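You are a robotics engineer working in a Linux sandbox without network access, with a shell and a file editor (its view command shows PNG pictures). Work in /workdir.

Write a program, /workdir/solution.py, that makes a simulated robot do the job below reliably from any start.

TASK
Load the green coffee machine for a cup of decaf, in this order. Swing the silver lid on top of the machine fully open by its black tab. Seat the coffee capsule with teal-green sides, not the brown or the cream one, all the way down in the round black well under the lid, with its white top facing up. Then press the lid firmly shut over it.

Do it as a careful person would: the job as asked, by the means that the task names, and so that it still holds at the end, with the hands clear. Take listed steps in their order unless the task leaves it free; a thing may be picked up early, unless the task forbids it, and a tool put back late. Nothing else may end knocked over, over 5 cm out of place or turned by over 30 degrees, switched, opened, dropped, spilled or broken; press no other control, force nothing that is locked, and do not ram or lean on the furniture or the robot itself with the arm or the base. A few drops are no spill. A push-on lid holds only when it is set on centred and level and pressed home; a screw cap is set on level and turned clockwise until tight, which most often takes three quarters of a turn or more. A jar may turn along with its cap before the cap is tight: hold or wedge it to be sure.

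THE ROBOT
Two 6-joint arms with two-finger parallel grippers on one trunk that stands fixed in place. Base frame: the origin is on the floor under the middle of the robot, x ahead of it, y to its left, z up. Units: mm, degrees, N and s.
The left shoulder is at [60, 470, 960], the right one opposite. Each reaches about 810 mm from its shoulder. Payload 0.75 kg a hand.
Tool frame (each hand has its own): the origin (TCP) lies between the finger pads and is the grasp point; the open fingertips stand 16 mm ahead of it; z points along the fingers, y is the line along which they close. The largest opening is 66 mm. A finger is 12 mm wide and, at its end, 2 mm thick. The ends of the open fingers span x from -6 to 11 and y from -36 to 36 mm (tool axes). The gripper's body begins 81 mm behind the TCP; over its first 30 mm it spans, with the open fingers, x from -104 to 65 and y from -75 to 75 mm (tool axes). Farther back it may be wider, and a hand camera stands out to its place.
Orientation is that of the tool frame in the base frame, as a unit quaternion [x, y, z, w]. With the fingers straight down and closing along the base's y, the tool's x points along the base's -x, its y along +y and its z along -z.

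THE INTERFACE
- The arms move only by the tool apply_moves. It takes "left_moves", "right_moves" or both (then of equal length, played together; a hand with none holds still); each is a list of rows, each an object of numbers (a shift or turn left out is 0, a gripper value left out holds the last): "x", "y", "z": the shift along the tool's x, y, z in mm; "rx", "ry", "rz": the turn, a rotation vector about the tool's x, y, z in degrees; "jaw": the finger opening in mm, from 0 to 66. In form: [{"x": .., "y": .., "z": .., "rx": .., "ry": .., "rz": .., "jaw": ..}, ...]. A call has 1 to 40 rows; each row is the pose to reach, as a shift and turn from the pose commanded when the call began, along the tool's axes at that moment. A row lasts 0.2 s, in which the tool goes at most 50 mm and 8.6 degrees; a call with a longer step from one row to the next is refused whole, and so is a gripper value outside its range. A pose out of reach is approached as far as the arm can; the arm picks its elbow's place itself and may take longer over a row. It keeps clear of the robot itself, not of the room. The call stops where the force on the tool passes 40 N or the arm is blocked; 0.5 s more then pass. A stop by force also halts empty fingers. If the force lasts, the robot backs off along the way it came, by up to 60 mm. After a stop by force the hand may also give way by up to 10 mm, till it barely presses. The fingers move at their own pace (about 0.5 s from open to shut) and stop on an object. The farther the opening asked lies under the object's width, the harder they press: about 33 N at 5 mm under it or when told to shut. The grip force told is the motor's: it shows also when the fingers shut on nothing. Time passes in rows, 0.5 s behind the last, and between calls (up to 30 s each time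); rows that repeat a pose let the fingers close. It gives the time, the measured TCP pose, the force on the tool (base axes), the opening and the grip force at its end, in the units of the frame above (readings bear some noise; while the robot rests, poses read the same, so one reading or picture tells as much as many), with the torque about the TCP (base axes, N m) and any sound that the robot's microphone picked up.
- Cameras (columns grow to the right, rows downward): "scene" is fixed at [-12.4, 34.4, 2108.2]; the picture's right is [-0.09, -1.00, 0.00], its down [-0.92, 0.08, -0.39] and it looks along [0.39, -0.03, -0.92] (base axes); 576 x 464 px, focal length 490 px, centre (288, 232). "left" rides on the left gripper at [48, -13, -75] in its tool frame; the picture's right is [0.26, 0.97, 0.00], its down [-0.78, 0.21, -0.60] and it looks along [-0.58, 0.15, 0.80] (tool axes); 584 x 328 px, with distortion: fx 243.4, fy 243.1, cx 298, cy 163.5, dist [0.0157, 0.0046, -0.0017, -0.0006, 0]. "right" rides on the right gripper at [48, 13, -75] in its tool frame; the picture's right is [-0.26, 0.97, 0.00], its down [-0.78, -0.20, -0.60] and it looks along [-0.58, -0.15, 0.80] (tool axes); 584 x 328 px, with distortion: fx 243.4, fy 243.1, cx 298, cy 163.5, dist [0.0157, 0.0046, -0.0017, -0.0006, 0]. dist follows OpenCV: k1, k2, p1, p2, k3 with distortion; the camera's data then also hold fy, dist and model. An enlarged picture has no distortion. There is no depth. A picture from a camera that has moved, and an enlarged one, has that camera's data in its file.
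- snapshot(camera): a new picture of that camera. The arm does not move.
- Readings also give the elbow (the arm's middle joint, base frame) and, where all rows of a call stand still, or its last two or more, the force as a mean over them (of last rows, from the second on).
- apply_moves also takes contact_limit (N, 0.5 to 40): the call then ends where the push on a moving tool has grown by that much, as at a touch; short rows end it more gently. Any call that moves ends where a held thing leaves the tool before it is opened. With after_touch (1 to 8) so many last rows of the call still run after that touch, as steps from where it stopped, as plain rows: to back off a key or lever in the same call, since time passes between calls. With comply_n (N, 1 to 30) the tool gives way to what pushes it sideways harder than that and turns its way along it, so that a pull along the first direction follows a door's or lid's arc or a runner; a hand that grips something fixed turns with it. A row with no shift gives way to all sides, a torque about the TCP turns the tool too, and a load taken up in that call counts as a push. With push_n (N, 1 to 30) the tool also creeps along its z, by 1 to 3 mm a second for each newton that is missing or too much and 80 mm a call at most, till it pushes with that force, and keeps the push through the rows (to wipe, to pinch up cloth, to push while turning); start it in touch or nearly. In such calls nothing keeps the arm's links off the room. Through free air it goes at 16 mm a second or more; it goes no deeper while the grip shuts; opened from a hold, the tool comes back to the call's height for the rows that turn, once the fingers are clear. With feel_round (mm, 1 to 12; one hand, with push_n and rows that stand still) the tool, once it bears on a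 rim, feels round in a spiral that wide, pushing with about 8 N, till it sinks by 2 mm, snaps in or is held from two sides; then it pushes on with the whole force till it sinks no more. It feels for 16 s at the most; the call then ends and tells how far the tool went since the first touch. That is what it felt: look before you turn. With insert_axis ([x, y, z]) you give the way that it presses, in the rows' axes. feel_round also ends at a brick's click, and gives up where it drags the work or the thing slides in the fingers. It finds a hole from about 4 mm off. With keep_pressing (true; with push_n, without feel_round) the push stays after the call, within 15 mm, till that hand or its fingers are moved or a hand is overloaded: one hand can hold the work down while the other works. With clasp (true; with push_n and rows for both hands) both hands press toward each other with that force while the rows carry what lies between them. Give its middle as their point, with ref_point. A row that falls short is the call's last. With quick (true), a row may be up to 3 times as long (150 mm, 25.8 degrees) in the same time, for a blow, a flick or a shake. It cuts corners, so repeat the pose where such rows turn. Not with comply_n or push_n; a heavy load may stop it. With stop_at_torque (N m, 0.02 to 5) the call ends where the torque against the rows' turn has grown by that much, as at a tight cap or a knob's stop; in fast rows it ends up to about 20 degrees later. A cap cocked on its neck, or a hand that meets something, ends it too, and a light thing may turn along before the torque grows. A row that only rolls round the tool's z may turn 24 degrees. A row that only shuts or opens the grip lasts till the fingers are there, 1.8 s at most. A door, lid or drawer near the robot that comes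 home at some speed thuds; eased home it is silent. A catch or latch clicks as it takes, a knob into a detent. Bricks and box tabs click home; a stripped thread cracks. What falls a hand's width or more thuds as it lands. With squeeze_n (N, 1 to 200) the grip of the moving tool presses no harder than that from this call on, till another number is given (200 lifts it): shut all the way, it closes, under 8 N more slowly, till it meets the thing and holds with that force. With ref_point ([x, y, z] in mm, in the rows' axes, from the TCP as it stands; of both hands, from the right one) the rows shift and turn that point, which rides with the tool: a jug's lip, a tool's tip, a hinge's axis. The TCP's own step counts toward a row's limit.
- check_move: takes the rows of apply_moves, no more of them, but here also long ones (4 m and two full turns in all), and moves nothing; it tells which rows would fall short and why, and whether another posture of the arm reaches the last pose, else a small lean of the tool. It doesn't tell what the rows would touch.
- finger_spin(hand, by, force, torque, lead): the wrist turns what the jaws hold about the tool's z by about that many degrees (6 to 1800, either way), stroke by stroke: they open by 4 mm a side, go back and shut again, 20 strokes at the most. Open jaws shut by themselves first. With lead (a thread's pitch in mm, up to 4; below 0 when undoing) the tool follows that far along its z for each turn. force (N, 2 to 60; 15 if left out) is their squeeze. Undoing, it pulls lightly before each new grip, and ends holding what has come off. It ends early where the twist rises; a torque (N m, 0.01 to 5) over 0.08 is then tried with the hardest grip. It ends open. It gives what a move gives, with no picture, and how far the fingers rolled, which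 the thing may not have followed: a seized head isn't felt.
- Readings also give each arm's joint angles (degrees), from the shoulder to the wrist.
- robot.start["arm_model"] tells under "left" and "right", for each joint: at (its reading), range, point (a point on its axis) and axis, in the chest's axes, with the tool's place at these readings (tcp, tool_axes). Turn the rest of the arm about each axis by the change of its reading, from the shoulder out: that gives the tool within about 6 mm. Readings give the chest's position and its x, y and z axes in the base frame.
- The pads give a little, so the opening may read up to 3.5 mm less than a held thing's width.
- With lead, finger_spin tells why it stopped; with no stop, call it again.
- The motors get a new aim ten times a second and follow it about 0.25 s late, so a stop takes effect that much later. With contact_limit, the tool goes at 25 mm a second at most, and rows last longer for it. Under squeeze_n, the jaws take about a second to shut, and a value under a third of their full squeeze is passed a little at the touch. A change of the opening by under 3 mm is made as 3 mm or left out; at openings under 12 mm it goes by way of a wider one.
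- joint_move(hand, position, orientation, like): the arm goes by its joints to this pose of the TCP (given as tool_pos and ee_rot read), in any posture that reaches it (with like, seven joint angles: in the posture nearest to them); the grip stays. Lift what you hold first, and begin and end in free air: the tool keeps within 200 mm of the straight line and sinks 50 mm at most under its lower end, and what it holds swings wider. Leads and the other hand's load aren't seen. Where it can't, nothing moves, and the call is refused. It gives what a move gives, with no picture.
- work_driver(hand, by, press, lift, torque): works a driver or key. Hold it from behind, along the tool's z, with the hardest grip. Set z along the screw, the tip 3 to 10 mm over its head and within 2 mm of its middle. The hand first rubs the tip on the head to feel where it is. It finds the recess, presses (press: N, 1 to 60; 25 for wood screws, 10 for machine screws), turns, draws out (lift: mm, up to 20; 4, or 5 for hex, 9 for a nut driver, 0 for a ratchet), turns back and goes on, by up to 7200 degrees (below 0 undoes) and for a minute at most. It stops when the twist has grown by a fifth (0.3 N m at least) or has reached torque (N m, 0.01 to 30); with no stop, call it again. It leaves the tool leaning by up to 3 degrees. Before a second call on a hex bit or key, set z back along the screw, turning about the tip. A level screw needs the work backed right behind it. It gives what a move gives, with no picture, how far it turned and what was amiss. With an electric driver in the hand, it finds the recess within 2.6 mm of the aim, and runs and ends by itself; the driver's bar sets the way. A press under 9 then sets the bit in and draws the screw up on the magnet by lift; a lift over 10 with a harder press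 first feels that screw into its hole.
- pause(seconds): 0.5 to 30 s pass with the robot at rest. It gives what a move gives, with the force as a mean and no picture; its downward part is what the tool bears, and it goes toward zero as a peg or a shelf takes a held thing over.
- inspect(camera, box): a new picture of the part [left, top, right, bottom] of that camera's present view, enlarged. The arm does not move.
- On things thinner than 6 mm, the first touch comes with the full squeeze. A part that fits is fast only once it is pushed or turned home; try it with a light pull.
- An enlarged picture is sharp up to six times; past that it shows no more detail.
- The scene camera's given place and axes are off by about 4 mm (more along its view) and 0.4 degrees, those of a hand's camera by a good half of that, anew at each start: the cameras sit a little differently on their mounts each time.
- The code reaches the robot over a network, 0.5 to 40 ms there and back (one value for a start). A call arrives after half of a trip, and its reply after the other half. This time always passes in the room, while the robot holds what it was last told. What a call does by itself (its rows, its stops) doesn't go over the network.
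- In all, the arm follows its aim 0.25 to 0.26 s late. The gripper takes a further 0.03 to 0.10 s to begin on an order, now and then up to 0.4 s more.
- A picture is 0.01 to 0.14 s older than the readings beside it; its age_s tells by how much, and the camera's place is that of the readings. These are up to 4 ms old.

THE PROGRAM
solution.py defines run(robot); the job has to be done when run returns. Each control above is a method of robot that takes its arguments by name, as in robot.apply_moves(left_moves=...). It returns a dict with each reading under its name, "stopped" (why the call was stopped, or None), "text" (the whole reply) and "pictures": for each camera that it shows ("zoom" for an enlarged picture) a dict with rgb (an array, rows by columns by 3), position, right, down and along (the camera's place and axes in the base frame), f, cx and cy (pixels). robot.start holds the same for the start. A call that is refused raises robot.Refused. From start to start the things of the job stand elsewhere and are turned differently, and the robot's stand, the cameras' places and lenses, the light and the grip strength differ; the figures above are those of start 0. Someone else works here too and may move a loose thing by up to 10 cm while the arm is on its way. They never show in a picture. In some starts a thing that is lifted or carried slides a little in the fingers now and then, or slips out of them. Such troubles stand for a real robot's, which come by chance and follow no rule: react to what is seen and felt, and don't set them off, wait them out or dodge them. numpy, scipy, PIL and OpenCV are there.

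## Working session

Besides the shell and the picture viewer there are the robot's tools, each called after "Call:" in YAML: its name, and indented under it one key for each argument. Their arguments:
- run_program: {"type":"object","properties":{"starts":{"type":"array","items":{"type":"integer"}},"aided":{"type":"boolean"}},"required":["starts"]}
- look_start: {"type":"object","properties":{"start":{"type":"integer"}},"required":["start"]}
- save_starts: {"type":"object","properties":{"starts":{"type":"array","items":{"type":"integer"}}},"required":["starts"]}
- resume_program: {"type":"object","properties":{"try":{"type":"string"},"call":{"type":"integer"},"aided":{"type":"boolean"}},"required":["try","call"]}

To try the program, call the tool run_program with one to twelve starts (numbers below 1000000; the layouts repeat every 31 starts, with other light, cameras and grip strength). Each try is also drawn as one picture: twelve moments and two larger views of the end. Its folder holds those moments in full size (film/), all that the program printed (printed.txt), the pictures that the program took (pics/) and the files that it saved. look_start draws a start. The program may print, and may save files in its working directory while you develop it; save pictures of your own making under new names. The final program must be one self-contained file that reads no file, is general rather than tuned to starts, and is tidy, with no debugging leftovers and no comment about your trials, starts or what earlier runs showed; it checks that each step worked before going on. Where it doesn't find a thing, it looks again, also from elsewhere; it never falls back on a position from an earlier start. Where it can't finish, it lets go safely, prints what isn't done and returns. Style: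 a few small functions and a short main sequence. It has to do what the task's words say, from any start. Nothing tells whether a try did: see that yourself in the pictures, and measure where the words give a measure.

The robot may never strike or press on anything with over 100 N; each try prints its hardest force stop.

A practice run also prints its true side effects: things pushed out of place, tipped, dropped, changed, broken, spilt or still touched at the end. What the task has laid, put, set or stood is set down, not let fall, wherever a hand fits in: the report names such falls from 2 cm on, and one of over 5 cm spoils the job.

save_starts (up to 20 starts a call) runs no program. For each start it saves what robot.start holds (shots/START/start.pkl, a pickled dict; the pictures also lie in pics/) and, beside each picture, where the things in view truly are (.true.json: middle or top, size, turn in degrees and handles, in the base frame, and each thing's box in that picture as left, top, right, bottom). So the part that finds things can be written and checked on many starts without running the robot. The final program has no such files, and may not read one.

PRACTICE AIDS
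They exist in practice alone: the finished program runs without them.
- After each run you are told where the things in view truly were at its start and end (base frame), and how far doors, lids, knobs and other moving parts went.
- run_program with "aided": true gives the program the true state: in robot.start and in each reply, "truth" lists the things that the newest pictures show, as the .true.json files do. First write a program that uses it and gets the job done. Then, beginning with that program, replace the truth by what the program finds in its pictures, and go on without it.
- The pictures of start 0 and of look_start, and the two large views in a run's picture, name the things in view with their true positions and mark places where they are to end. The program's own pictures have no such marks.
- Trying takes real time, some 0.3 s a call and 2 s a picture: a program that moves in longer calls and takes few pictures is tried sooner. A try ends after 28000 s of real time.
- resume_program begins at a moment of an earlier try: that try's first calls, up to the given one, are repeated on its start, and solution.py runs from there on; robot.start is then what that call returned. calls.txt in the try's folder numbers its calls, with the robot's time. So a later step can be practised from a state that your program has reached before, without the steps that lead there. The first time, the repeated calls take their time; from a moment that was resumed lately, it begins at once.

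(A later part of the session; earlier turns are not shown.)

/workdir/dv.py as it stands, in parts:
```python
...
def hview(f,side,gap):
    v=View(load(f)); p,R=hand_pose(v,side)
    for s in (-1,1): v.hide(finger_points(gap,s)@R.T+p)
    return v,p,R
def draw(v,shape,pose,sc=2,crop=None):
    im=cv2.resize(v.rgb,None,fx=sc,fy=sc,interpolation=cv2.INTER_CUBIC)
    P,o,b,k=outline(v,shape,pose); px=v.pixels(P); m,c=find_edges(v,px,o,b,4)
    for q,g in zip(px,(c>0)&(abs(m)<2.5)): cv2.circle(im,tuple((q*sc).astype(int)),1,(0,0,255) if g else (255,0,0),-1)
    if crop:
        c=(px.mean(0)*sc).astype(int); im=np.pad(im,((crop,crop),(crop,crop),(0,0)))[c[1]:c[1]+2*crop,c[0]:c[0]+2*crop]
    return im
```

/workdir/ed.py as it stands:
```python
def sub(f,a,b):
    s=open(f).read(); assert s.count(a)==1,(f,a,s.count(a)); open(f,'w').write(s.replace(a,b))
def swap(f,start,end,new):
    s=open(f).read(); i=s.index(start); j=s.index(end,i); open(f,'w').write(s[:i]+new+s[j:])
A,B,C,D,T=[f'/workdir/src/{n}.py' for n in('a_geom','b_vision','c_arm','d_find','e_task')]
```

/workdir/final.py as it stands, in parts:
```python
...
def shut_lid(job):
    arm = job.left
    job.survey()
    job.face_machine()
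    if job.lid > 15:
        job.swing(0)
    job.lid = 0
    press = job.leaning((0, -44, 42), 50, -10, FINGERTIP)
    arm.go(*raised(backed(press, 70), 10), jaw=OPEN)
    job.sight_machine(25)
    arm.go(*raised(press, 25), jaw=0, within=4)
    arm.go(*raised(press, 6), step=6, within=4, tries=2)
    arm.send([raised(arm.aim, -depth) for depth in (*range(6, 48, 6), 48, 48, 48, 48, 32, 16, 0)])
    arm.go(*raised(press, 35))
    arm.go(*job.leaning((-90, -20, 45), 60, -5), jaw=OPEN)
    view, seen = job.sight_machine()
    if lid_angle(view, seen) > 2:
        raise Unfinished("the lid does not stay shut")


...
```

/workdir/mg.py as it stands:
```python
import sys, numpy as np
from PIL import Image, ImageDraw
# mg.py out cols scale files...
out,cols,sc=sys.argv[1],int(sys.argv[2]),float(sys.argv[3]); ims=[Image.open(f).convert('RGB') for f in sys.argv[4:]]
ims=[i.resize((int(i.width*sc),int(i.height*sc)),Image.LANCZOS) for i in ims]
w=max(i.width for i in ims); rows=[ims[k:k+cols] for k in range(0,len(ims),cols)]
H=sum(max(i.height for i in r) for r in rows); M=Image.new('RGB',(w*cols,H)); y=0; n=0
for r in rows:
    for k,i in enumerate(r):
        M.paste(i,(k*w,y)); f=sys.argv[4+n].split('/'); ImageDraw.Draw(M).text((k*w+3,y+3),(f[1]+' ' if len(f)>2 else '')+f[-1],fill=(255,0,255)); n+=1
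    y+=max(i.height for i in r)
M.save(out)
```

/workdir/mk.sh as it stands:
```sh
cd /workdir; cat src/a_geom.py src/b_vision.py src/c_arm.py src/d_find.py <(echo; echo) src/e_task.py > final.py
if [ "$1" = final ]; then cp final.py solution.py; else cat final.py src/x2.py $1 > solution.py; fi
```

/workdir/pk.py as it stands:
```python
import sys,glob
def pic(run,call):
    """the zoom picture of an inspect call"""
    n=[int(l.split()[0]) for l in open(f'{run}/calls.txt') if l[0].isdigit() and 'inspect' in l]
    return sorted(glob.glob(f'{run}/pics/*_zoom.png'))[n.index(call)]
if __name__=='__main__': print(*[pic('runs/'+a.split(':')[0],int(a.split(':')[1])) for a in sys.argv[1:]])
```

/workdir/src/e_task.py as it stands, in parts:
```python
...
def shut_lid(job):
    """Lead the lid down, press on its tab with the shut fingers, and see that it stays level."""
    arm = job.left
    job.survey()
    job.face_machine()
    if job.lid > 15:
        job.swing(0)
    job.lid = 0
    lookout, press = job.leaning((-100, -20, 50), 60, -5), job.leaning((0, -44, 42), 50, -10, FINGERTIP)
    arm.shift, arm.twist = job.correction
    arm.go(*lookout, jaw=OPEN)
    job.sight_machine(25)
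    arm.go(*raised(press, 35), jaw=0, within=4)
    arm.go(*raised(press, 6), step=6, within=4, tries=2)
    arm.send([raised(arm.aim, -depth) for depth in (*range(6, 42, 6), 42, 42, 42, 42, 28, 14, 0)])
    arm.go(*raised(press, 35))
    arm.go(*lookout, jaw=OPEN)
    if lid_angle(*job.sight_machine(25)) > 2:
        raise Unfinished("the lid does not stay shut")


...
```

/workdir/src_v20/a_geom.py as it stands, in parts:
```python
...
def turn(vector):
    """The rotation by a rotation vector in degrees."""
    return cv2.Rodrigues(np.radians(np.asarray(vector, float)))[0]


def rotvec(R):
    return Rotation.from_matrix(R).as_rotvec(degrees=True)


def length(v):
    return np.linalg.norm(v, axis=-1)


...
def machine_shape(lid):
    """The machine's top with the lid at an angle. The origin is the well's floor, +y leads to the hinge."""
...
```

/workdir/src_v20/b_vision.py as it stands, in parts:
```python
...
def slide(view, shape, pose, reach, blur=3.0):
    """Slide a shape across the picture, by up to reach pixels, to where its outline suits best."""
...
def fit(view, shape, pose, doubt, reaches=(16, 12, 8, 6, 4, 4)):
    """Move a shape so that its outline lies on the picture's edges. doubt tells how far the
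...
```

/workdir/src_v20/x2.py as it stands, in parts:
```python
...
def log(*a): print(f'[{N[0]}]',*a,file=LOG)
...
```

```bash
cd /workdir && python3 - <<'E'
from ed import *
sub(T,"(*range(6, 42, 6), 42, 42, 42, 42, 28, 14, 0)","(*range(6, 48, 6), 48, 48, 48, 48, 32, 16, 0)")
E
bash mk.sh && python3 -c "import solution" && cat lg3.sh && awk 'length>120' final.py | wc -l
```

```text
for d in /workdir/runs/$1_start*; do echo "== $(basename $d)"; grep -E "FAILS|release left|stopped st|thud" $d/log.txt | grep -v -E "pick FAILS|insert FAILS the capsule has" | sed 's/lid [0-9.]* W/W/; s/(the readings.*//; s/gap .* axis/ax/; s/est \[[^]]*\]//; s/hand.s camera does.*was//' | cut -c1-170; done
6
```

Call:
run_program:
  starts: [108,100,107,24,28,29,30]
  aided: true

```text
start 108: the program ran to its end; ended at 170 s after 142 calls; force stops 0; side effects: none; picture: runs/021_start108/film.png
truly, at the start (base frame, mm): coffee machine lid middle [440.0, 51.0, 1173.0], turned to -0.0 degrees (shut 0.0, open 100.0); decaf coffee capsule middle [348.0, -409.0, 948.0], turned 147.0 degrees; coffee machine capsule well top [440.0, 55.0, 1136.0], turned 0.0 degrees; coffee machine plug middle [340.0, 323.0, 1026.0], turned 0.0 degrees; coffee machine cord middle [356.0, 277.0, 951.0]; coffee machine small cup key middle [410.0, 170.0, 1138.0], slid to -0.0 (shut 0.0, open 2.0); coffee machine large cup key middle [470.0, 170.0, 1138.0], slid to -0.0 (shut 0.0, open 2.0); coffee machine middle [497.0, 105.0, 1052.0], turned 0.0 degrees; stirring spoon middle [480.0, -160.0, 940.0], turned -165.0 degrees; coffee machine tank middle [568.0, 170.0, 1034.0], turned 0.0 degrees; milk frother plug middle [680.0, 323.0, 1026.0], turned 0.0 degrees
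truly, at the end (base frame, mm): coffee machine lid middle [440.0, 51.0, 1173.0], turned to -0.0 degrees (shut 0.0, open 100.0); decaf coffee capsule middle [440.0, 57.0, 1148.0], turned -140.0 degrees; coffee machine capsule well top [440.0, 55.0, 1136.0], turned 0.0 degrees; coffee machine plug middle [340.0, 323.0, 1026.0], turned 0.0 degrees; coffee machine small cup key middle [410.0, 170.0, 1138.0], slid to -0.0 (shut 0.0, open 2.0); coffee machine large cup key middle [470.0, 170.0, 1138.0], slid to -0.0 (shut 0.0, open 2.0); coffee machine cord middle [356.0, 277.0, 951.0]; coffee machine middle [498.0, 105.0, 1052.0], turned 0.0 degrees; coffee machine tank middle [568.0, 170.0, 1034.0], turned 0.0 degrees
truly, parts that move: coffee machine lid turns from 0 (shut) to 100 (open) degrees: -0 at the start, -0 to 100 on the way, -0 at the end; coffee machine small cup key slides from 0 (shut) to 2 (open) mm: -0 at the start, -0 to -0 on the way, -0 at the end; coffee machine large cup key slides from 0 (shut) to 2 (open) mm: -0 at the start, -0 to -0 on the way, -0 at the end; milk frother start key slides from 0 (shut) to 2 (open) mm: -0 at the start, -0 to -0 on the way, -0 at the end
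The machine is loaded and shut.

start 100: the program ran to its end; ended at 169 s after 144 calls; force stops 0; side effects: none; picture: runs/021_start100/film.png
truly, at the start (base frame, mm): coffee machine lid middle [440.0, 51.0, 1173.0], turned to -0.0 degrees (shut 0.0, open 100.0); decaf coffee capsule middle [334.0, -370.0, 948.0], turned 71.0 degrees; coffee machine capsule well top [440.0, 55.0, 1136.0], turned 0.0 degrees; coffee machine plug middle [340.0, 323.0, 1026.0], turned 0.0 degrees; coffee machine cord middle [356.0, 277.0, 951.0]; coffee machine small cup key middle [410.0, 170.0, 1138.0], slid to -0.0 (shut 0.0, open 2.0); coffee machine large cup key middle [470.0, 170.0, 1138.0], slid to -0.0 (shut 0.0, open 2.0); coffee machine middle [497.0, 105.0, 1052.0], turned 0.0 degrees; stirring spoon middle [480.0, -160.0, 940.0], turned -165.0 degrees; coffee machine tank middle [568.0, 170.0, 1034.0], turned 0.0 degrees; milk frother plug middle [680.0, 323.0, 1026.0], turned 0.0 degrees; wrapped shortbread middle [570.0, -180.0, 943.0], turned -150.0 degrees
truly, at the end (base frame, mm): coffee machine lid middle [439.0, 52.0, 1173.0], turned to -0.0 degrees (shut 0.0, open 100.0); decaf coffee capsule middle [440.0, 57.0, 1148.0], turned 153.0 degrees; coffee machine capsule well top [439.0, 56.0, 1136.0], turned 0.0 degrees; coffee machine plug middle [340.0, 323.0, 1026.0], turned 0.0 degrees; coffee machine small cup key middle [410.0, 171.0, 1138.0], slid to -0.0 (shut 0.0, open 2.0); coffee machine large cup key middle [470.0, 171.0, 1138.0], slid to -0.0 (shut 0.0, open 2.0); coffee machine cord middle [356.0, 277.0, 951.0]; coffee machine middle [497.0, 106.0, 1052.0], turned 0.0 degrees; coffee machine tank middle [568.0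, 170.0, 1034.0], turned 0.0 degrees
truly, parts that move: coffee machine lid turns from 0 (shut) to 100 (open) degrees: -0 at the start, -0 to 100 on the way, -0 at the end; coffee machine small cup key slides from 0 (shut) to 2 (open) mm: -0 at the start, -0 to -0 on the way, -0 at the end; coffee machine large cup key slides from 0 (shut) to 2 (open) mm: -0 at the start, -0 to -0 on the way, -0 at the end; milk frother start key slides from 0 (shut) to 2 (open) mm: -0 at the start, -0 to -0 on the way, -0 at the end
The machine is loaded and shut.

start 107: the program ran to its end; ended at 167 s after 141 calls; force stops 0; side effects: none; picture: runs/021_start107/film.png
truly, at the start (base frame, mm): coffee machine lid middle [440.0, 51.0, 1173.0], turned to -0.0 degrees (shut 0.0, open 100.0); decaf coffee capsule middle [354.0, -392.0, 948.0], turned -104.0 degrees; coffee machine capsule well top [440.0, 55.0, 1136.0], turned 0.0 degrees; coffee machine plug middle [340.0, 323.0, 1026.0], turned 0.0 degrees; coffee machine cord middle [356.0, 277.0, 951.0]; coffee machine small cup key middle [410.0, 170.0, 1138.0], slid to -0.0 (shut 0.0, open 2.0); coffee machine large cup key middle [470.0, 170.0, 1138.0], slid to -0.0 (shut 0.0, open 2.0); coffee machine middle [497.0, 105.0, 1052.0], turned 0.0 degrees; stirring spoon middle [480.0, -160.0, 940.0], turned -165.0 degrees; coffee machine tank middle [568.0, 170.0, 1034.0], turned 0.0 degrees; milk frother plug middle [680.0, 323.0, 1026.0], turned 0.0 degrees; wrapped shortbread middle [570.0, -180.0, 943.0], turned -150.0 degrees
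truly, at the end (base frame, mm): coffee machine lid middle [440.0, 51.0, 1173.0], turned to -0.0 degrees (shut 0.0, open 100.0); decaf coffee capsule middle [443.0, 54.0, 1148.0], turned -15.0 degrees; coffee machine capsule well top [440.0, 55.0, 1136.0], turned 0.0 degrees; coffee machine plug middle [340.0, 323.0, 1026.0], turned 0.0 degrees; coffee machine small cup key middle [410.0, 170.0, 1138.0], slid to -0.0 (shut 0.0, open 2.0); coffee machine large cup key middle [470.0, 170.0, 1138.0], slid to -0.0 (shut 0.0, open 2.0); coffee machine cord middle [356.0, 277.0, 951.0]; coffee machine middle [497.0, 105.0, 1052.0], turned 0.0 degrees; coffee machine tank middle [568.0, 170.0, 1034.0], turned 0.0 degrees
truly, parts that move: coffee machine lid turns from 0 (shut) to 100 (open) degrees: -0 at the start, -0 to 100 on the way, -0 at the end; coffee machine small cup key slides from 0 (shut) to 2 (open) mm: -0 at the start, -0 to -0 on the way, -0 at the end; coffee machine large cup key slides from 0 (shut) to 2 (open) mm: -0 at the start, -0 to -0 on the way, -0 at the end; milk frother start key slides from 0 (shut) to 2 (open) mm: -0 at the start, -0 to -0 on the way, -0 at the end
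The machine is loaded and shut.

start 24: the program ran to its end; ended at 170 s after 142 calls; force stops 0; side effects: none; picture: runs/021_start24/film.png
truly, at the start (base frame, mm): coffee machine lid middle [440.0, 51.0, 1173.0], turned to -0.0 degrees (shut 0.0, open 100.0); decaf coffee capsule middle [354.0, -334.0, 948.0], turned -162.0 degrees; coffee machine capsule well top [440.0, 55.0, 1136.0], turned 0.0 degrees; coffee machine plug middle [340.0, 323.0, 1026.0], turned 0.0 degrees; coffee machine cord middle [356.0, 277.0, 951.0]; coffee machine small cup key middle [410.0, 170.0, 1138.0], slid to -0.0 (shut 0.0, open 2.0); coffee machine large cup key middle [470.0, 170.0, 1138.0], slid to -0.0 (shut 0.0, open 2.0); coffee machine middle [497.0, 105.0, 1052.0], turned 0.0 degrees; stirring spoon middle [480.0, -160.0, 940.0], turned -165.0 degrees; coffee machine tank middle [568.0, 170.0, 1034.0], turned 0.0 degrees; milk frother plug middle [680.0, 323.0, 1026.0], turned 0.0 degrees; wrapped shortbread middle [570.0, -180.0, 943.0], turned -150.0 degrees
truly, at the end (base frame, mm): coffee machine lid middle [440.0, 51.0, 1173.0], turned to -0.0 degrees (shut 0.0, open 100.0); decaf coffee capsule middle [443.0, 56.0, 1148.0], turned -83.0 degrees; coffee machine capsule well top [440.0, 55.0, 1136.0], turned 0.0 degrees; coffee machine plug middle [340.0, 323.0, 1026.0], turned 0.0 degrees; coffee machine small cup key middle [410.0, 170.0, 1138.0], slid to -0.0 (shut 0.0, open 2.0); coffee machine large cup key middle [470.0, 170.0, 1138.0], slid to -0.0 (shut 0.0, open 2.0); coffee machine cord middle [356.0, 277.0, 951.0]; coffee machine middle [497.0, 105.0, 1052.0], turned 0.0 degrees; coffee machine tank middle [568.0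, 170.0, 1034.0], turned 0.0 degrees
truly, parts that move: coffee machine lid turns from 0 (shut) to 100 (open) degrees: -0 at the start, -0 to 100 on the way, -0 at the end; coffee machine small cup key slides from 0 (shut) to 2 (open) mm: -0 at the start, -0 to -0 on the way, -0 at the end; coffee machine large cup key slides from 0 (shut) to 2 (open) mm: -0 at the start, -0 to -0 on the way, -0 at the end
The machine is loaded and shut.

start 28: the program ran to its end; ended at 190 s after 163 calls; force stops 0; side effects: none; picture: runs/021_start28/film.png
truly, at the start (base frame, mm): coffee machine lid middle [440.0, 101.0, 1173.0], turned to -0.0 degrees (shut 0.0, open 100.0); decaf coffee capsule middle [444.0, -243.0, 948.0], turned 107.0 degrees; coffee machine capsule well top [440.0, 105.0, 1136.0], turned 0.0 degrees; coffee machine plug middle [340.0, 373.0, 1026.0], turned 0.0 degrees; coffee machine cord middle [356.0, 327.0, 951.0]; coffee machine small cup key middle [410.0, 220.0, 1138.0], slid to -0.0 (shut 0.0, open 2.0); coffee machine large cup key middle [470.0, 220.0, 1138.0], slid to -0.0 (shut 0.0, open 2.0); coffee machine middle [497.0, 155.0, 1052.0], turned 0.0 degrees; coffee machine tank middle [568.0, 220.0, 1034.0], turned 0.0 degrees; milk frother plug middle [680.0, 373.0, 1026.0], turned 0.0 degrees
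truly, at the end (base frame, mm): coffee machine lid middle [440.0, 102.0, 1173.0], turned to -0.0 degrees (shut 0.0, open 100.0); decaf coffee capsule middle [440.0, 106.0, 1148.0], turned 174.0 degrees; coffee machine capsule well top [440.0, 105.0, 1136.0], turned 0.0 degrees; coffee machine plug middle [340.0, 373.0, 1026.0], turned 0.0 degrees; coffee machine small cup key middle [410.0, 220.0, 1138.0], slid to -0.0 (shut 0.0, open 2.0); coffee machine large cup key middle [470.0, 220.0, 1138.0], slid to -0.0 (shut 0.0, open 2.0); coffee machine cord middle [356.0, 327.0, 951.0]; coffee machine middle [497.0, 155.0, 1052.0], turned 0.0 degrees; coffee machine tank middle [568.0, 220.0, 1034.0], turned 0.0 degrees
truly, parts that move: coffee machine lid turns from 0 (shut) to 100 (open) degrees: -0 at the start, -0 to 100 on the way, -0 at the end; coffee machine small cup key slides from 0 (shut) to 2 (open) mm: -0 at the start, -0 to -0 on the way, -0 at the end; coffee machine large cup key slides from 0 (shut) to 2 (open) mm: -0 at the start, -0 to -0 on the way, -0 at the end
load_capsule: the left hand's camera does not show the thing where it was
The machine is loaded and shut.

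start 29: the program ran to its end; ended at 37 s after 29 calls; force stops 0; side effects: none; picture: runs/021_start29/film.png
truly, at the start (base frame, mm): coffee machine lid middle [440.0, 51.0, 1173.0], turned to -0.0 degrees (shut 0.0, open 100.0); decaf coffee capsule middle [442.0, -322.0, 948.0], turned -43.0 degrees; coffee machine capsule well top [440.0, 55.0, 1136.0], turned 0.0 degrees; coffee machine plug middle [340.0, 323.0, 1026.0], turned 0.0 degrees; coffee machine cord middle [356.0, 277.0, 951.0]; coffee machine small cup key middle [410.0, 170.0, 1138.0], slid to -0.0 (shut 0.0, open 2.0); coffee machine large cup key middle [470.0, 170.0, 1138.0], slid to -0.0 (shut 0.0, open 2.0); coffee machine middle [497.0, 105.0, 1052.0], turned 0.0 degrees; stirring spoon middle [480.0, -160.0, 940.0], turned -165.0 degrees; coffee machine tank middle [568.0, 170.0, 1034.0], turned 0.0 degrees; milk frother plug middle [680.0, 323.0, 1026.0], turned 0.0 degrees
truly, at the end (base frame, mm): coffee machine lid middle [440.0, 51.0, 1173.0], turned to -0.0 degrees (shut 0.0, open 100.0); decaf coffee capsule middle [442.0, -322.0, 948.0], turned -43.0 degrees; coffee machine capsule well top [440.0, 55.0, 1136.0], turned 0.0 degrees; coffee machine plug middle [340.0, 323.0, 1026.0], turned 0.0 degrees; coffee machine small cup key middle [410.0, 170.0, 1138.0], slid to -0.0 (shut 0.0, open 2.0); coffee machine large cup key middle [470.0, 170.0, 1138.0], slid to -0.0 (shut 0.0, open 2.0); coffee machine cord middle [356.0, 277.0, 951.0]; coffee machine middle [497.0, 105.0, 1052.0], turned 0.0 degrees; coffee machine tank middle [568.0, 170.0, 1034.0], turned 0.0 degrees
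truly, parts that move: coffee machine lid turns from 0 (shut) to 100 (open) degrees: -0 at the start, -0 to -0 on the way, -0 at the end; coffee machine small cup key slides from 0 (shut) to 2 (open) mm: -0 at the start, -0 to -0 on the way, -0 at the end; coffee machine large cup key slides from 0 (shut) to 2 (open) mm: -0 at the start, -0 to -0 on the way, -0 at the end
open_lid: the left hand's camera does not show the thing where it was
open_lid: the left hand's camera does not show the thing where it was
open_lid: the left hand's camera does not show the thing where it was
Not done: open the lid, seat the capsule, shut the lid

start 30: the program ran to its end; ended at 168 s after 143 calls; force stops 0; side effects: none; picture: runs/021_start30/film.png
truly, at the start (base frame, mm): coffee machine lid middle [440.0, 51.0, 1173.0], turned to -0.0 degrees (shut 0.0, open 100.0); decaf coffee capsule middle [372.0, -290.0, 948.0], turned -136.0 degrees; coffee machine capsule well top [440.0, 55.0, 1136.0], turned 0.0 degrees; coffee machine plug middle [340.0, 323.0, 1026.0], turned 0.0 degrees; coffee machine cord middle [356.0, 277.0, 951.0]; coffee machine small cup key middle [410.0, 170.0, 1138.0], slid to -0.0 (shut 0.0, open 2.0); coffee machine large cup key middle [470.0, 170.0, 1138.0], slid to -0.0 (shut 0.0, open 2.0); coffee machine middle [497.0, 105.0, 1052.0], turned 0.0 degrees; stirring spoon middle [480.0, -160.0, 940.0], turned -165.0 degrees; coffee machine tank middle [568.0, 170.0, 1034.0], turned 0.0 degrees; milk frother plug middle [680.0, 323.0, 1026.0], turned 0.0 degrees; wrapped shortbread middle [570.0, -180.0, 943.0], turned -150.0 degrees
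truly, at the end (base frame, mm): coffee machine lid middle [440.0, 51.0, 1173.0], turned to -0.0 degrees (shut 0.0, open 100.0); decaf coffee capsule middle [442.0, 57.0, 1148.0], turned -64.0 degrees; coffee machine capsule well top [440.0, 55.0, 1136.0], turned 0.0 degrees; coffee machine plug middle [340.0, 323.0, 1026.0], turned 0.0 degrees; coffee machine small cup key middle [410.0, 170.0, 1138.0], slid to -0.0 (shut 0.0, open 2.0); coffee machine large cup key middle [470.0, 170.0, 1138.0], slid to -0.0 (shut 0.0, open 2.0); coffee machine cord middle [356.0, 277.0, 951.0]; coffee machine middle [497.0, 105.0, 1052.0], turned 0.0 degrees; coffee machine tank middle [568.0, 170.0, 1034.0], turned 0.0 degrees
truly, parts that move: coffee machine lid turns from 0 (shut) to 100 (open) degrees: -0 at the start, -0 to 100 on the way, -0 at the end; coffee machine small cup key slides from 0 (shut) to 2 (open) mm: -0 at the start, -0 to -0 on the way, -0 at the end; coffee machine large cup key slides from 0 (shut) to 2 (open) mm: -0 at the start, -0 to -0 on the way, -0 at the end
The machine is loaded and shut.
```

```bash
cd /workdir && cat runs/021_start29/log.txt | cut -c1-200; grep -B4 -A3 FAILS runs/021_start28/log.txt | cut -c1-200; grep inspect runs/021_start29/calls.txt | head -8;  python3 mg.py v/a.png 2 1.3 runs/021_start29/pics/000_scene.png $(ls runs/021_start29/pics/*_zoom.png | sed -n 2,4p)
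```

```text
[5] lid_angle 2.0 | cap [442, -322, 948] t0 lid -0.0 W [440, 55, 1136]
[6] lid_angle 1.0 | cap [442, -322, 948] t0 lid -0.0 W [440, 55, 1136]
[6] survey 0.83 [ 431.3   53.3 1132.5] yaw 0.0 lid 1.0 | cap [442, -322, 948] t0 lid -0.0 W [440, 55, 1136]
[9] sight FAILS the left hand's camera does not show the thing where it was 0.37 cap [442, -322, 948] t0 lid -0.0 W [440, 55, 1136]
[14] lid_angle 3.0 | cap [442, -322, 948] t0 lid -0.0 W [440, 55, 1136]
[15] lid_angle 1.0 | cap [442, -322, 948] t0 lid -0.0 W [440, 55, 1136]
[15] survey 0.83 [ 431.2   53.3 1132.5] yaw -0.0 lid 1.0 | cap [442, -322, 948] t0 lid -0.0 W [440, 55, 1136]
[18] sight FAILS the left hand's camera does not show the thing where it was 0.44 cap [442, -322, 948] t0 lid -0.0 W [440, 55, 1136]
[23] lid_angle 3.0 | cap [442, -322, 948] t0 lid -0.0 W [440, 55, 1136]
[24] lid_angle 1.0 | cap [442, -322, 948] t0 lid -0.0 W [440, 55, 1136]
[24] survey 0.83 [ 431.2   53.3 1132.5] yaw -0.0 lid 1.0 | cap [442, -322, 948] t0 lid -0.0 W [440, 55, 1136]
[27] sight FAILS the left hand's camera does not show the thing where it was 0.4 cap [442, -322, 948] t0 lid -0.0 W [440, 55, 1136]
[68] survey 0.81 [ 443.4  108.4 1139.9] yaw 0.3 lid 100.0 | cap [334, -71, 948] t0 lid 99.5 W [440, 105, 1136]
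[68] is_seated False 0.56 | cap [334, -71, 948] t0 lid 99.5 W [440, 105, 1136]
[70] find_capsule 0.41 [340.6 -66.4 940.1] axis [-0.01, 0.0, 1.0] | cap [334, -71, 948] t0 lid 99.5 W [440, 105, 1136]
[74] sight left 1.0 shift [-2.7 11.1  2.4] twist [-0.6  2.  -0. ] | cap [334, -71, 948] t0 lid 99.5 W [440, 105, 1136]
[76] sight FAILS the left hand's camera does not show the thing where it was 0.29 cap [319, 5, 948] t0 lid 99.5 W [440, 105, 1136]
[76] pick FAILS the left hand's camera does not show the thing where it was 0.29 cap [319, 5, 948] t0 lid 99.5 W [440, 105, 1136]
[83] lid_angle 100.0 | cap [317, 13, 948] t0 lid 99.5 W [440, 105, 1136]
[84] lid_angle 100.0 | cap [317, 13, 948] t0 lid 99.5 W [440, 105, 1136]
[84] survey 0.81 [ 443.4  108.4 1139.9] yaw 0.3 lid 100.0 | cap [317, 13, 948] t0 lid 99.5 W [440, 105, 1136]
5 6.0 s inspect
6 6.9 s inspect
9 12.0 s inspect
14 16.5 s inspect
15 17.4 s inspect
18 22.5 s inspect
23 27.0 s inspect
24 27.8 s inspect
```

View /workdir/v/a.png

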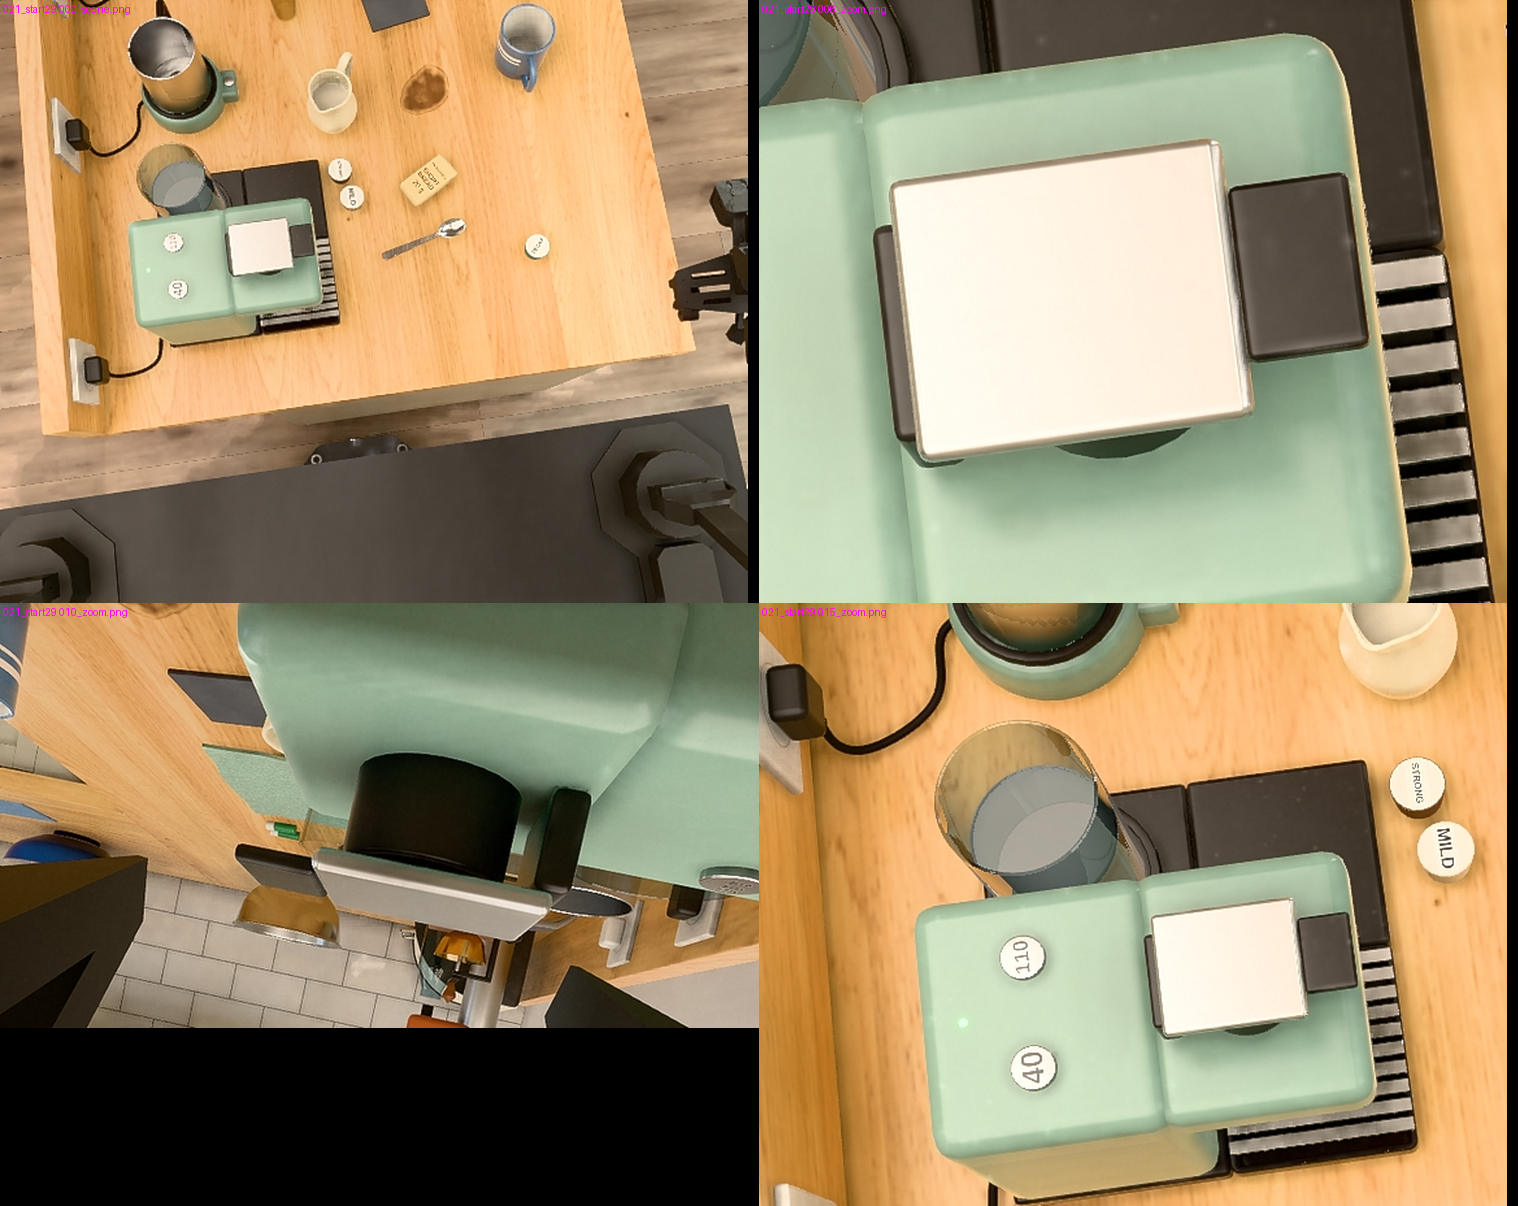

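```bash
cd /workdir && cat > t24.py <<'E'
from dv import *
import pk
view,p,R=hview(pk.pic('runs/021_start29',9),'left',66)
pose=(np.array([431.3,53.3,1132.5]),np.eye(3)); shape=machine_shape(1)
print(view.f,p)
ims=[draw(view,shape,pose,1)]
for roll in (0,-5,5,-10,10):
    start=(pose[0], turn(roll * view.axes[:, 2]) @ pose[1])
    s,sc=slide(view,shape,start,int(view.f[0]/4))
    f,share=fit(view,shape,s,(15,15,15,3,3,3))
    print(roll,round(sc,2),s[0]-pose[0],f[0]-pose[0],rotvec(f[1]),round(share,2))
    ims+= [draw(view,shape,s,1),draw(view,shape,f,1)]
ims.append(ims[0]*0)
Image.fromarray(np.vstack([np.hstack(ims[i:i+3]) for i in range(0,12,3)])).save('v/a.png')
E
python3 t24.py
```

```text
[529.2 529.2] [ 299.8   57.4 1221.6]
0 8.06 [-0.6  5.1 11.4] [21.6  9.   4.3] [-0.   0.4  2.1] 0.77
-5 10.06 [-0.8  4.3 14.9] [-7.   2.5 17.7] [-6.  -2.9  3.9] 0.37
5 8.44 [-0.6  7.1 12.6] [19.8  9.2  7. ] [ 1.1 -3.1  3.3] 0.64
-10 7.98 [-0.8  3.2 13.9] [-3.4  4.5 16.8] [-6.3 -4.1  9.2] 0.45
10 6.66 [-0.6  8.1 13.2] [13.5  9.3 11.6] [ 3.6 -7.5  6.9] 0.51
```

View /workdir/v/a.png

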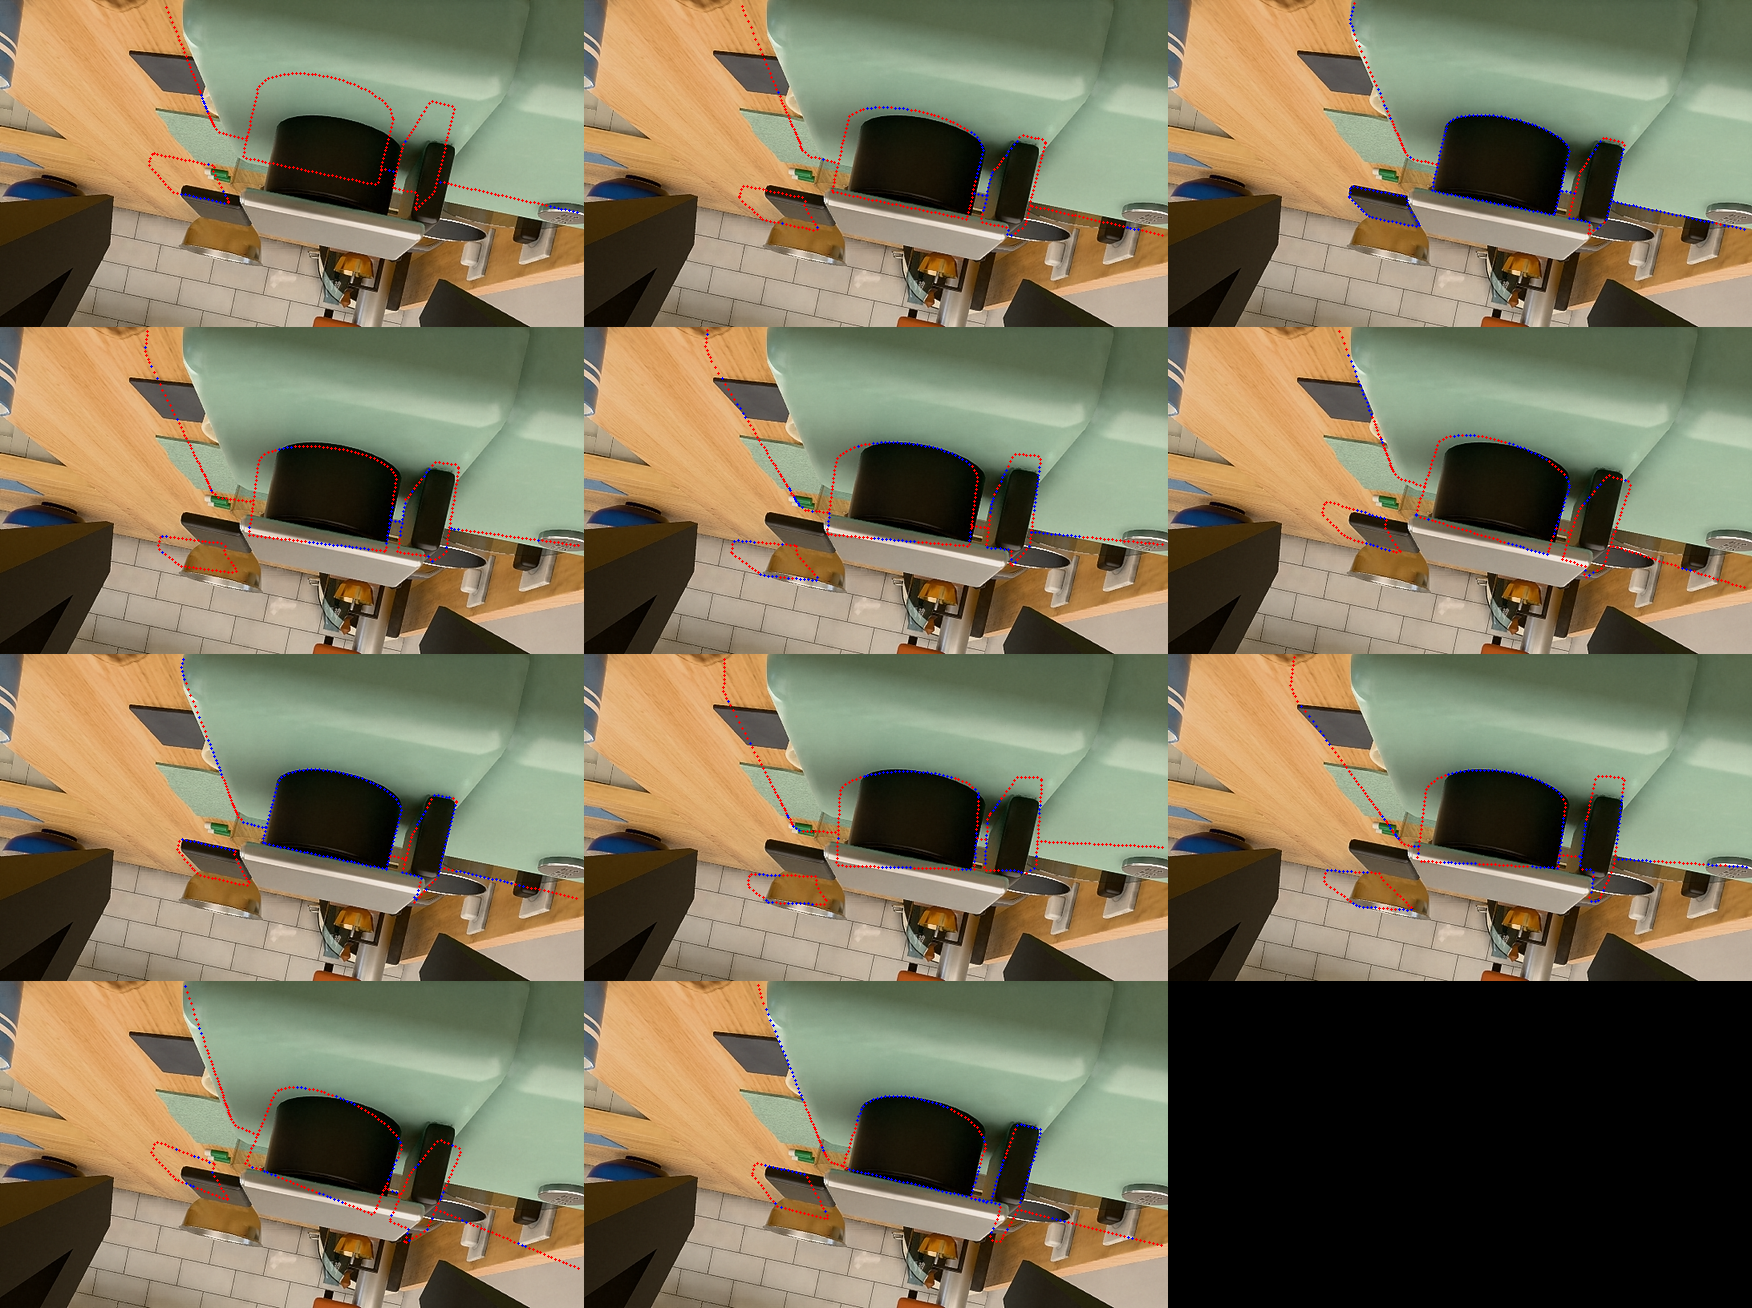

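```bash
cd /workdir && nproc && cat > t25.py <<'E'
from dv import *
import re,pk,time
from multiprocessing import Pool
cv2.setNumThreads(1)
cases=[];seenstart=set()
for run in sorted(glob.glob('runs/01[4-9]_start*')+glob.glob('runs/02*_start*'))[::-1]:
    st=run.split('start')[1]
    if st in seenstart: continue
    try: L=open(run+'/log.txt').read().splitlines()
    except: continue
    seenstart.add(st); got=set()
    for a,b in zip(L,L[1:]):
        s=re.match(r'\[(\d+)\] survey \S+ \[(.*?)\] yaw (\S+) lid (\S+)',a); t=re.match(r'\[(\d+)\] sight',b)
        if s and t and float(s[4])//50 not in got:
            got.add(float(s[4])//50)
            cases.append((run,int(t[1]),np.array(s[2].split(),float),float(s[3]),float(s[4])))
def old(view,shape,pose):
    rolls=[(pose[0],turn(r*view.axes[:,2])@pose[1]) for r in (0,-5,5,-10,10)]
    seen,_=max((slide(view,shape,s,int(view.f[0]/4)) for s in rolls),key=lambda t:t[1])
    return fit(view,shape,seen,(15,15,15,3,3,3))
def new(view,shape,pose,n=4,D=(0,-.12,.12),RL=(0,-6,6)):
    st=[(pose[0]+d*(pose[0]-view.eye),turn(r*view.axes[:,2])@pose[1]) for d in D for r in RL]
    tr=sorted((slide(view,shape,s,int(view.f[0]/4)) for s in st),key=lambda t:-t[1])
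    return max((fit(view,shape,s,(15,15,15,3,3,3)) for s,_ in tr[:n]),key=lambda t:t[1])
def one(c):
    run,call,p,yaw,lid=c
    view,_,_=hview(pk.pic(run,call),'left',66); shape=machine_shape(lid); pose=(p,turn(yaw*Z))
    t=time.process_time(); ref,sh=new(view,shape,pose); t=time.process_time()-t
    rng=np.random.default_rng(call); res=[]
    for k in range(6):
        st=(ref[0]+rng.normal(0,13,3),turn(rng.normal(0,3,3))@ref[1]); r=[]
        for f in (old,new):
            s,h=f(view,shape,st); d=length(s[0]-ref[0]); r.append(0 if h>.55 and d<5 else 1 if h<=.55 else 2)
        res.append(r)
    return run,lid,sh,ref[0]-p,rotvec(ref[1]),t,np.array(res)
if __name__=='__main__':
    R=Pool(8).map(one,cases)
    a=np.vstack([r[-1] for r in R]); print(len(cases),'old',np.bincount(a[:,0],minlength=3),'new',np.bincount(a[:,1],minlength=3),'t',np.mean([r[5] for r in R]))
    print('share',np.percentile([r[2] for r in R],[0,5,25,50]).round(2).tolist(),'dist',np.percentile([length(r[3]) for r in R],[50,90,100]),'rot',np.percentile([length(r[4]) for r in R],[50,90,100]))
    for r in R:
        if r[-1][:,1].any() or r[2]<.7: print(r[0],r[1],round(r[2],2),r[3],r[4],r[-1][:,1])
E
OMP_NUM_THREADS=1 OPENBLAS_NUM_THREADS=1 timeout 560 python3 t25.py
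```

```text
2
64 old [364  15   5] new [382   2   0] t 0.4274432084062499
share [0.69, 0.7, 0.75, 0.81] dist [14.9 23.3 31. ] rot [ 3.6  5.8 11.2]
runs/021_start28 100.0 0.7 [4.4 1.4 2.7] [ 0.4 -0.4 -1.9] [0 0 0 0 0 0]
runs/021_start107 98.0 0.69 [8.6 1.1 5.7] [ 1.  -0.6  0.8] [0 0 0 0 0 0]
runs/020_start103 100.0 0.69 [ 8.1 14.1  0.4] [-2.3  1.7  0.9] [0 0 0 0 0 0]
runs/018_start14 100.0 0.7 [10.6 13.   1.7] [ 0.9  0.2 -2. ] [0 0 0 0 0 0]
runs/014_start21 100.0 0.69 [13.4 -4.6 24.1] [ 8.4 -1.2 -5.7] [0 0 0 0 0 0]
runs/014_start17 1.0 0.88 [  8.3   8.1 -12.1] [ 5.3  1.  -3.1] [1 0 0 0 0 0]
runs/014_start1 0.0 0.88 [-11.7   3.3   3.5] [ 0.7  0.9 -2.8] [1 0 0 0 0 0]
```

```bash
cd /workdir && cat > t26.py <<'E'
from t25 import *
ims=[]
for run,call,p,yaw,lid in [c for c in cases if c[0] in('runs/021_start28','runs/020_start103','runs/014_start21')]:
    view,_,_=hview(pk.pic(run,call),'left',66); shape=machine_shape(lid); ref,sh=new(view,shape,(p,turn(yaw*Z))); print(run,lid,sh)
    ims.append(cv2.resize(draw(view,shape,ref,2),(876,492),interpolation=cv2.INTER_AREA))
Image.fromarray(np.vstack([np.hstack(ims[i:i+2]) for i in range(0,6,2)])).save('v/a.png')
E
python3 t26.py
```

```text
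runs/021_start28 0.0 0.8636363636363636
runs/021_start28 100.0 0.6974169741697417
runs/020_start103 0.0 0.802013422818792
runs/020_start103 100.0 0.6870229007633588
runs/014_start21 0.0 0.7476340694006309
runs/014_start21 100.0 0.6855123674911661
```

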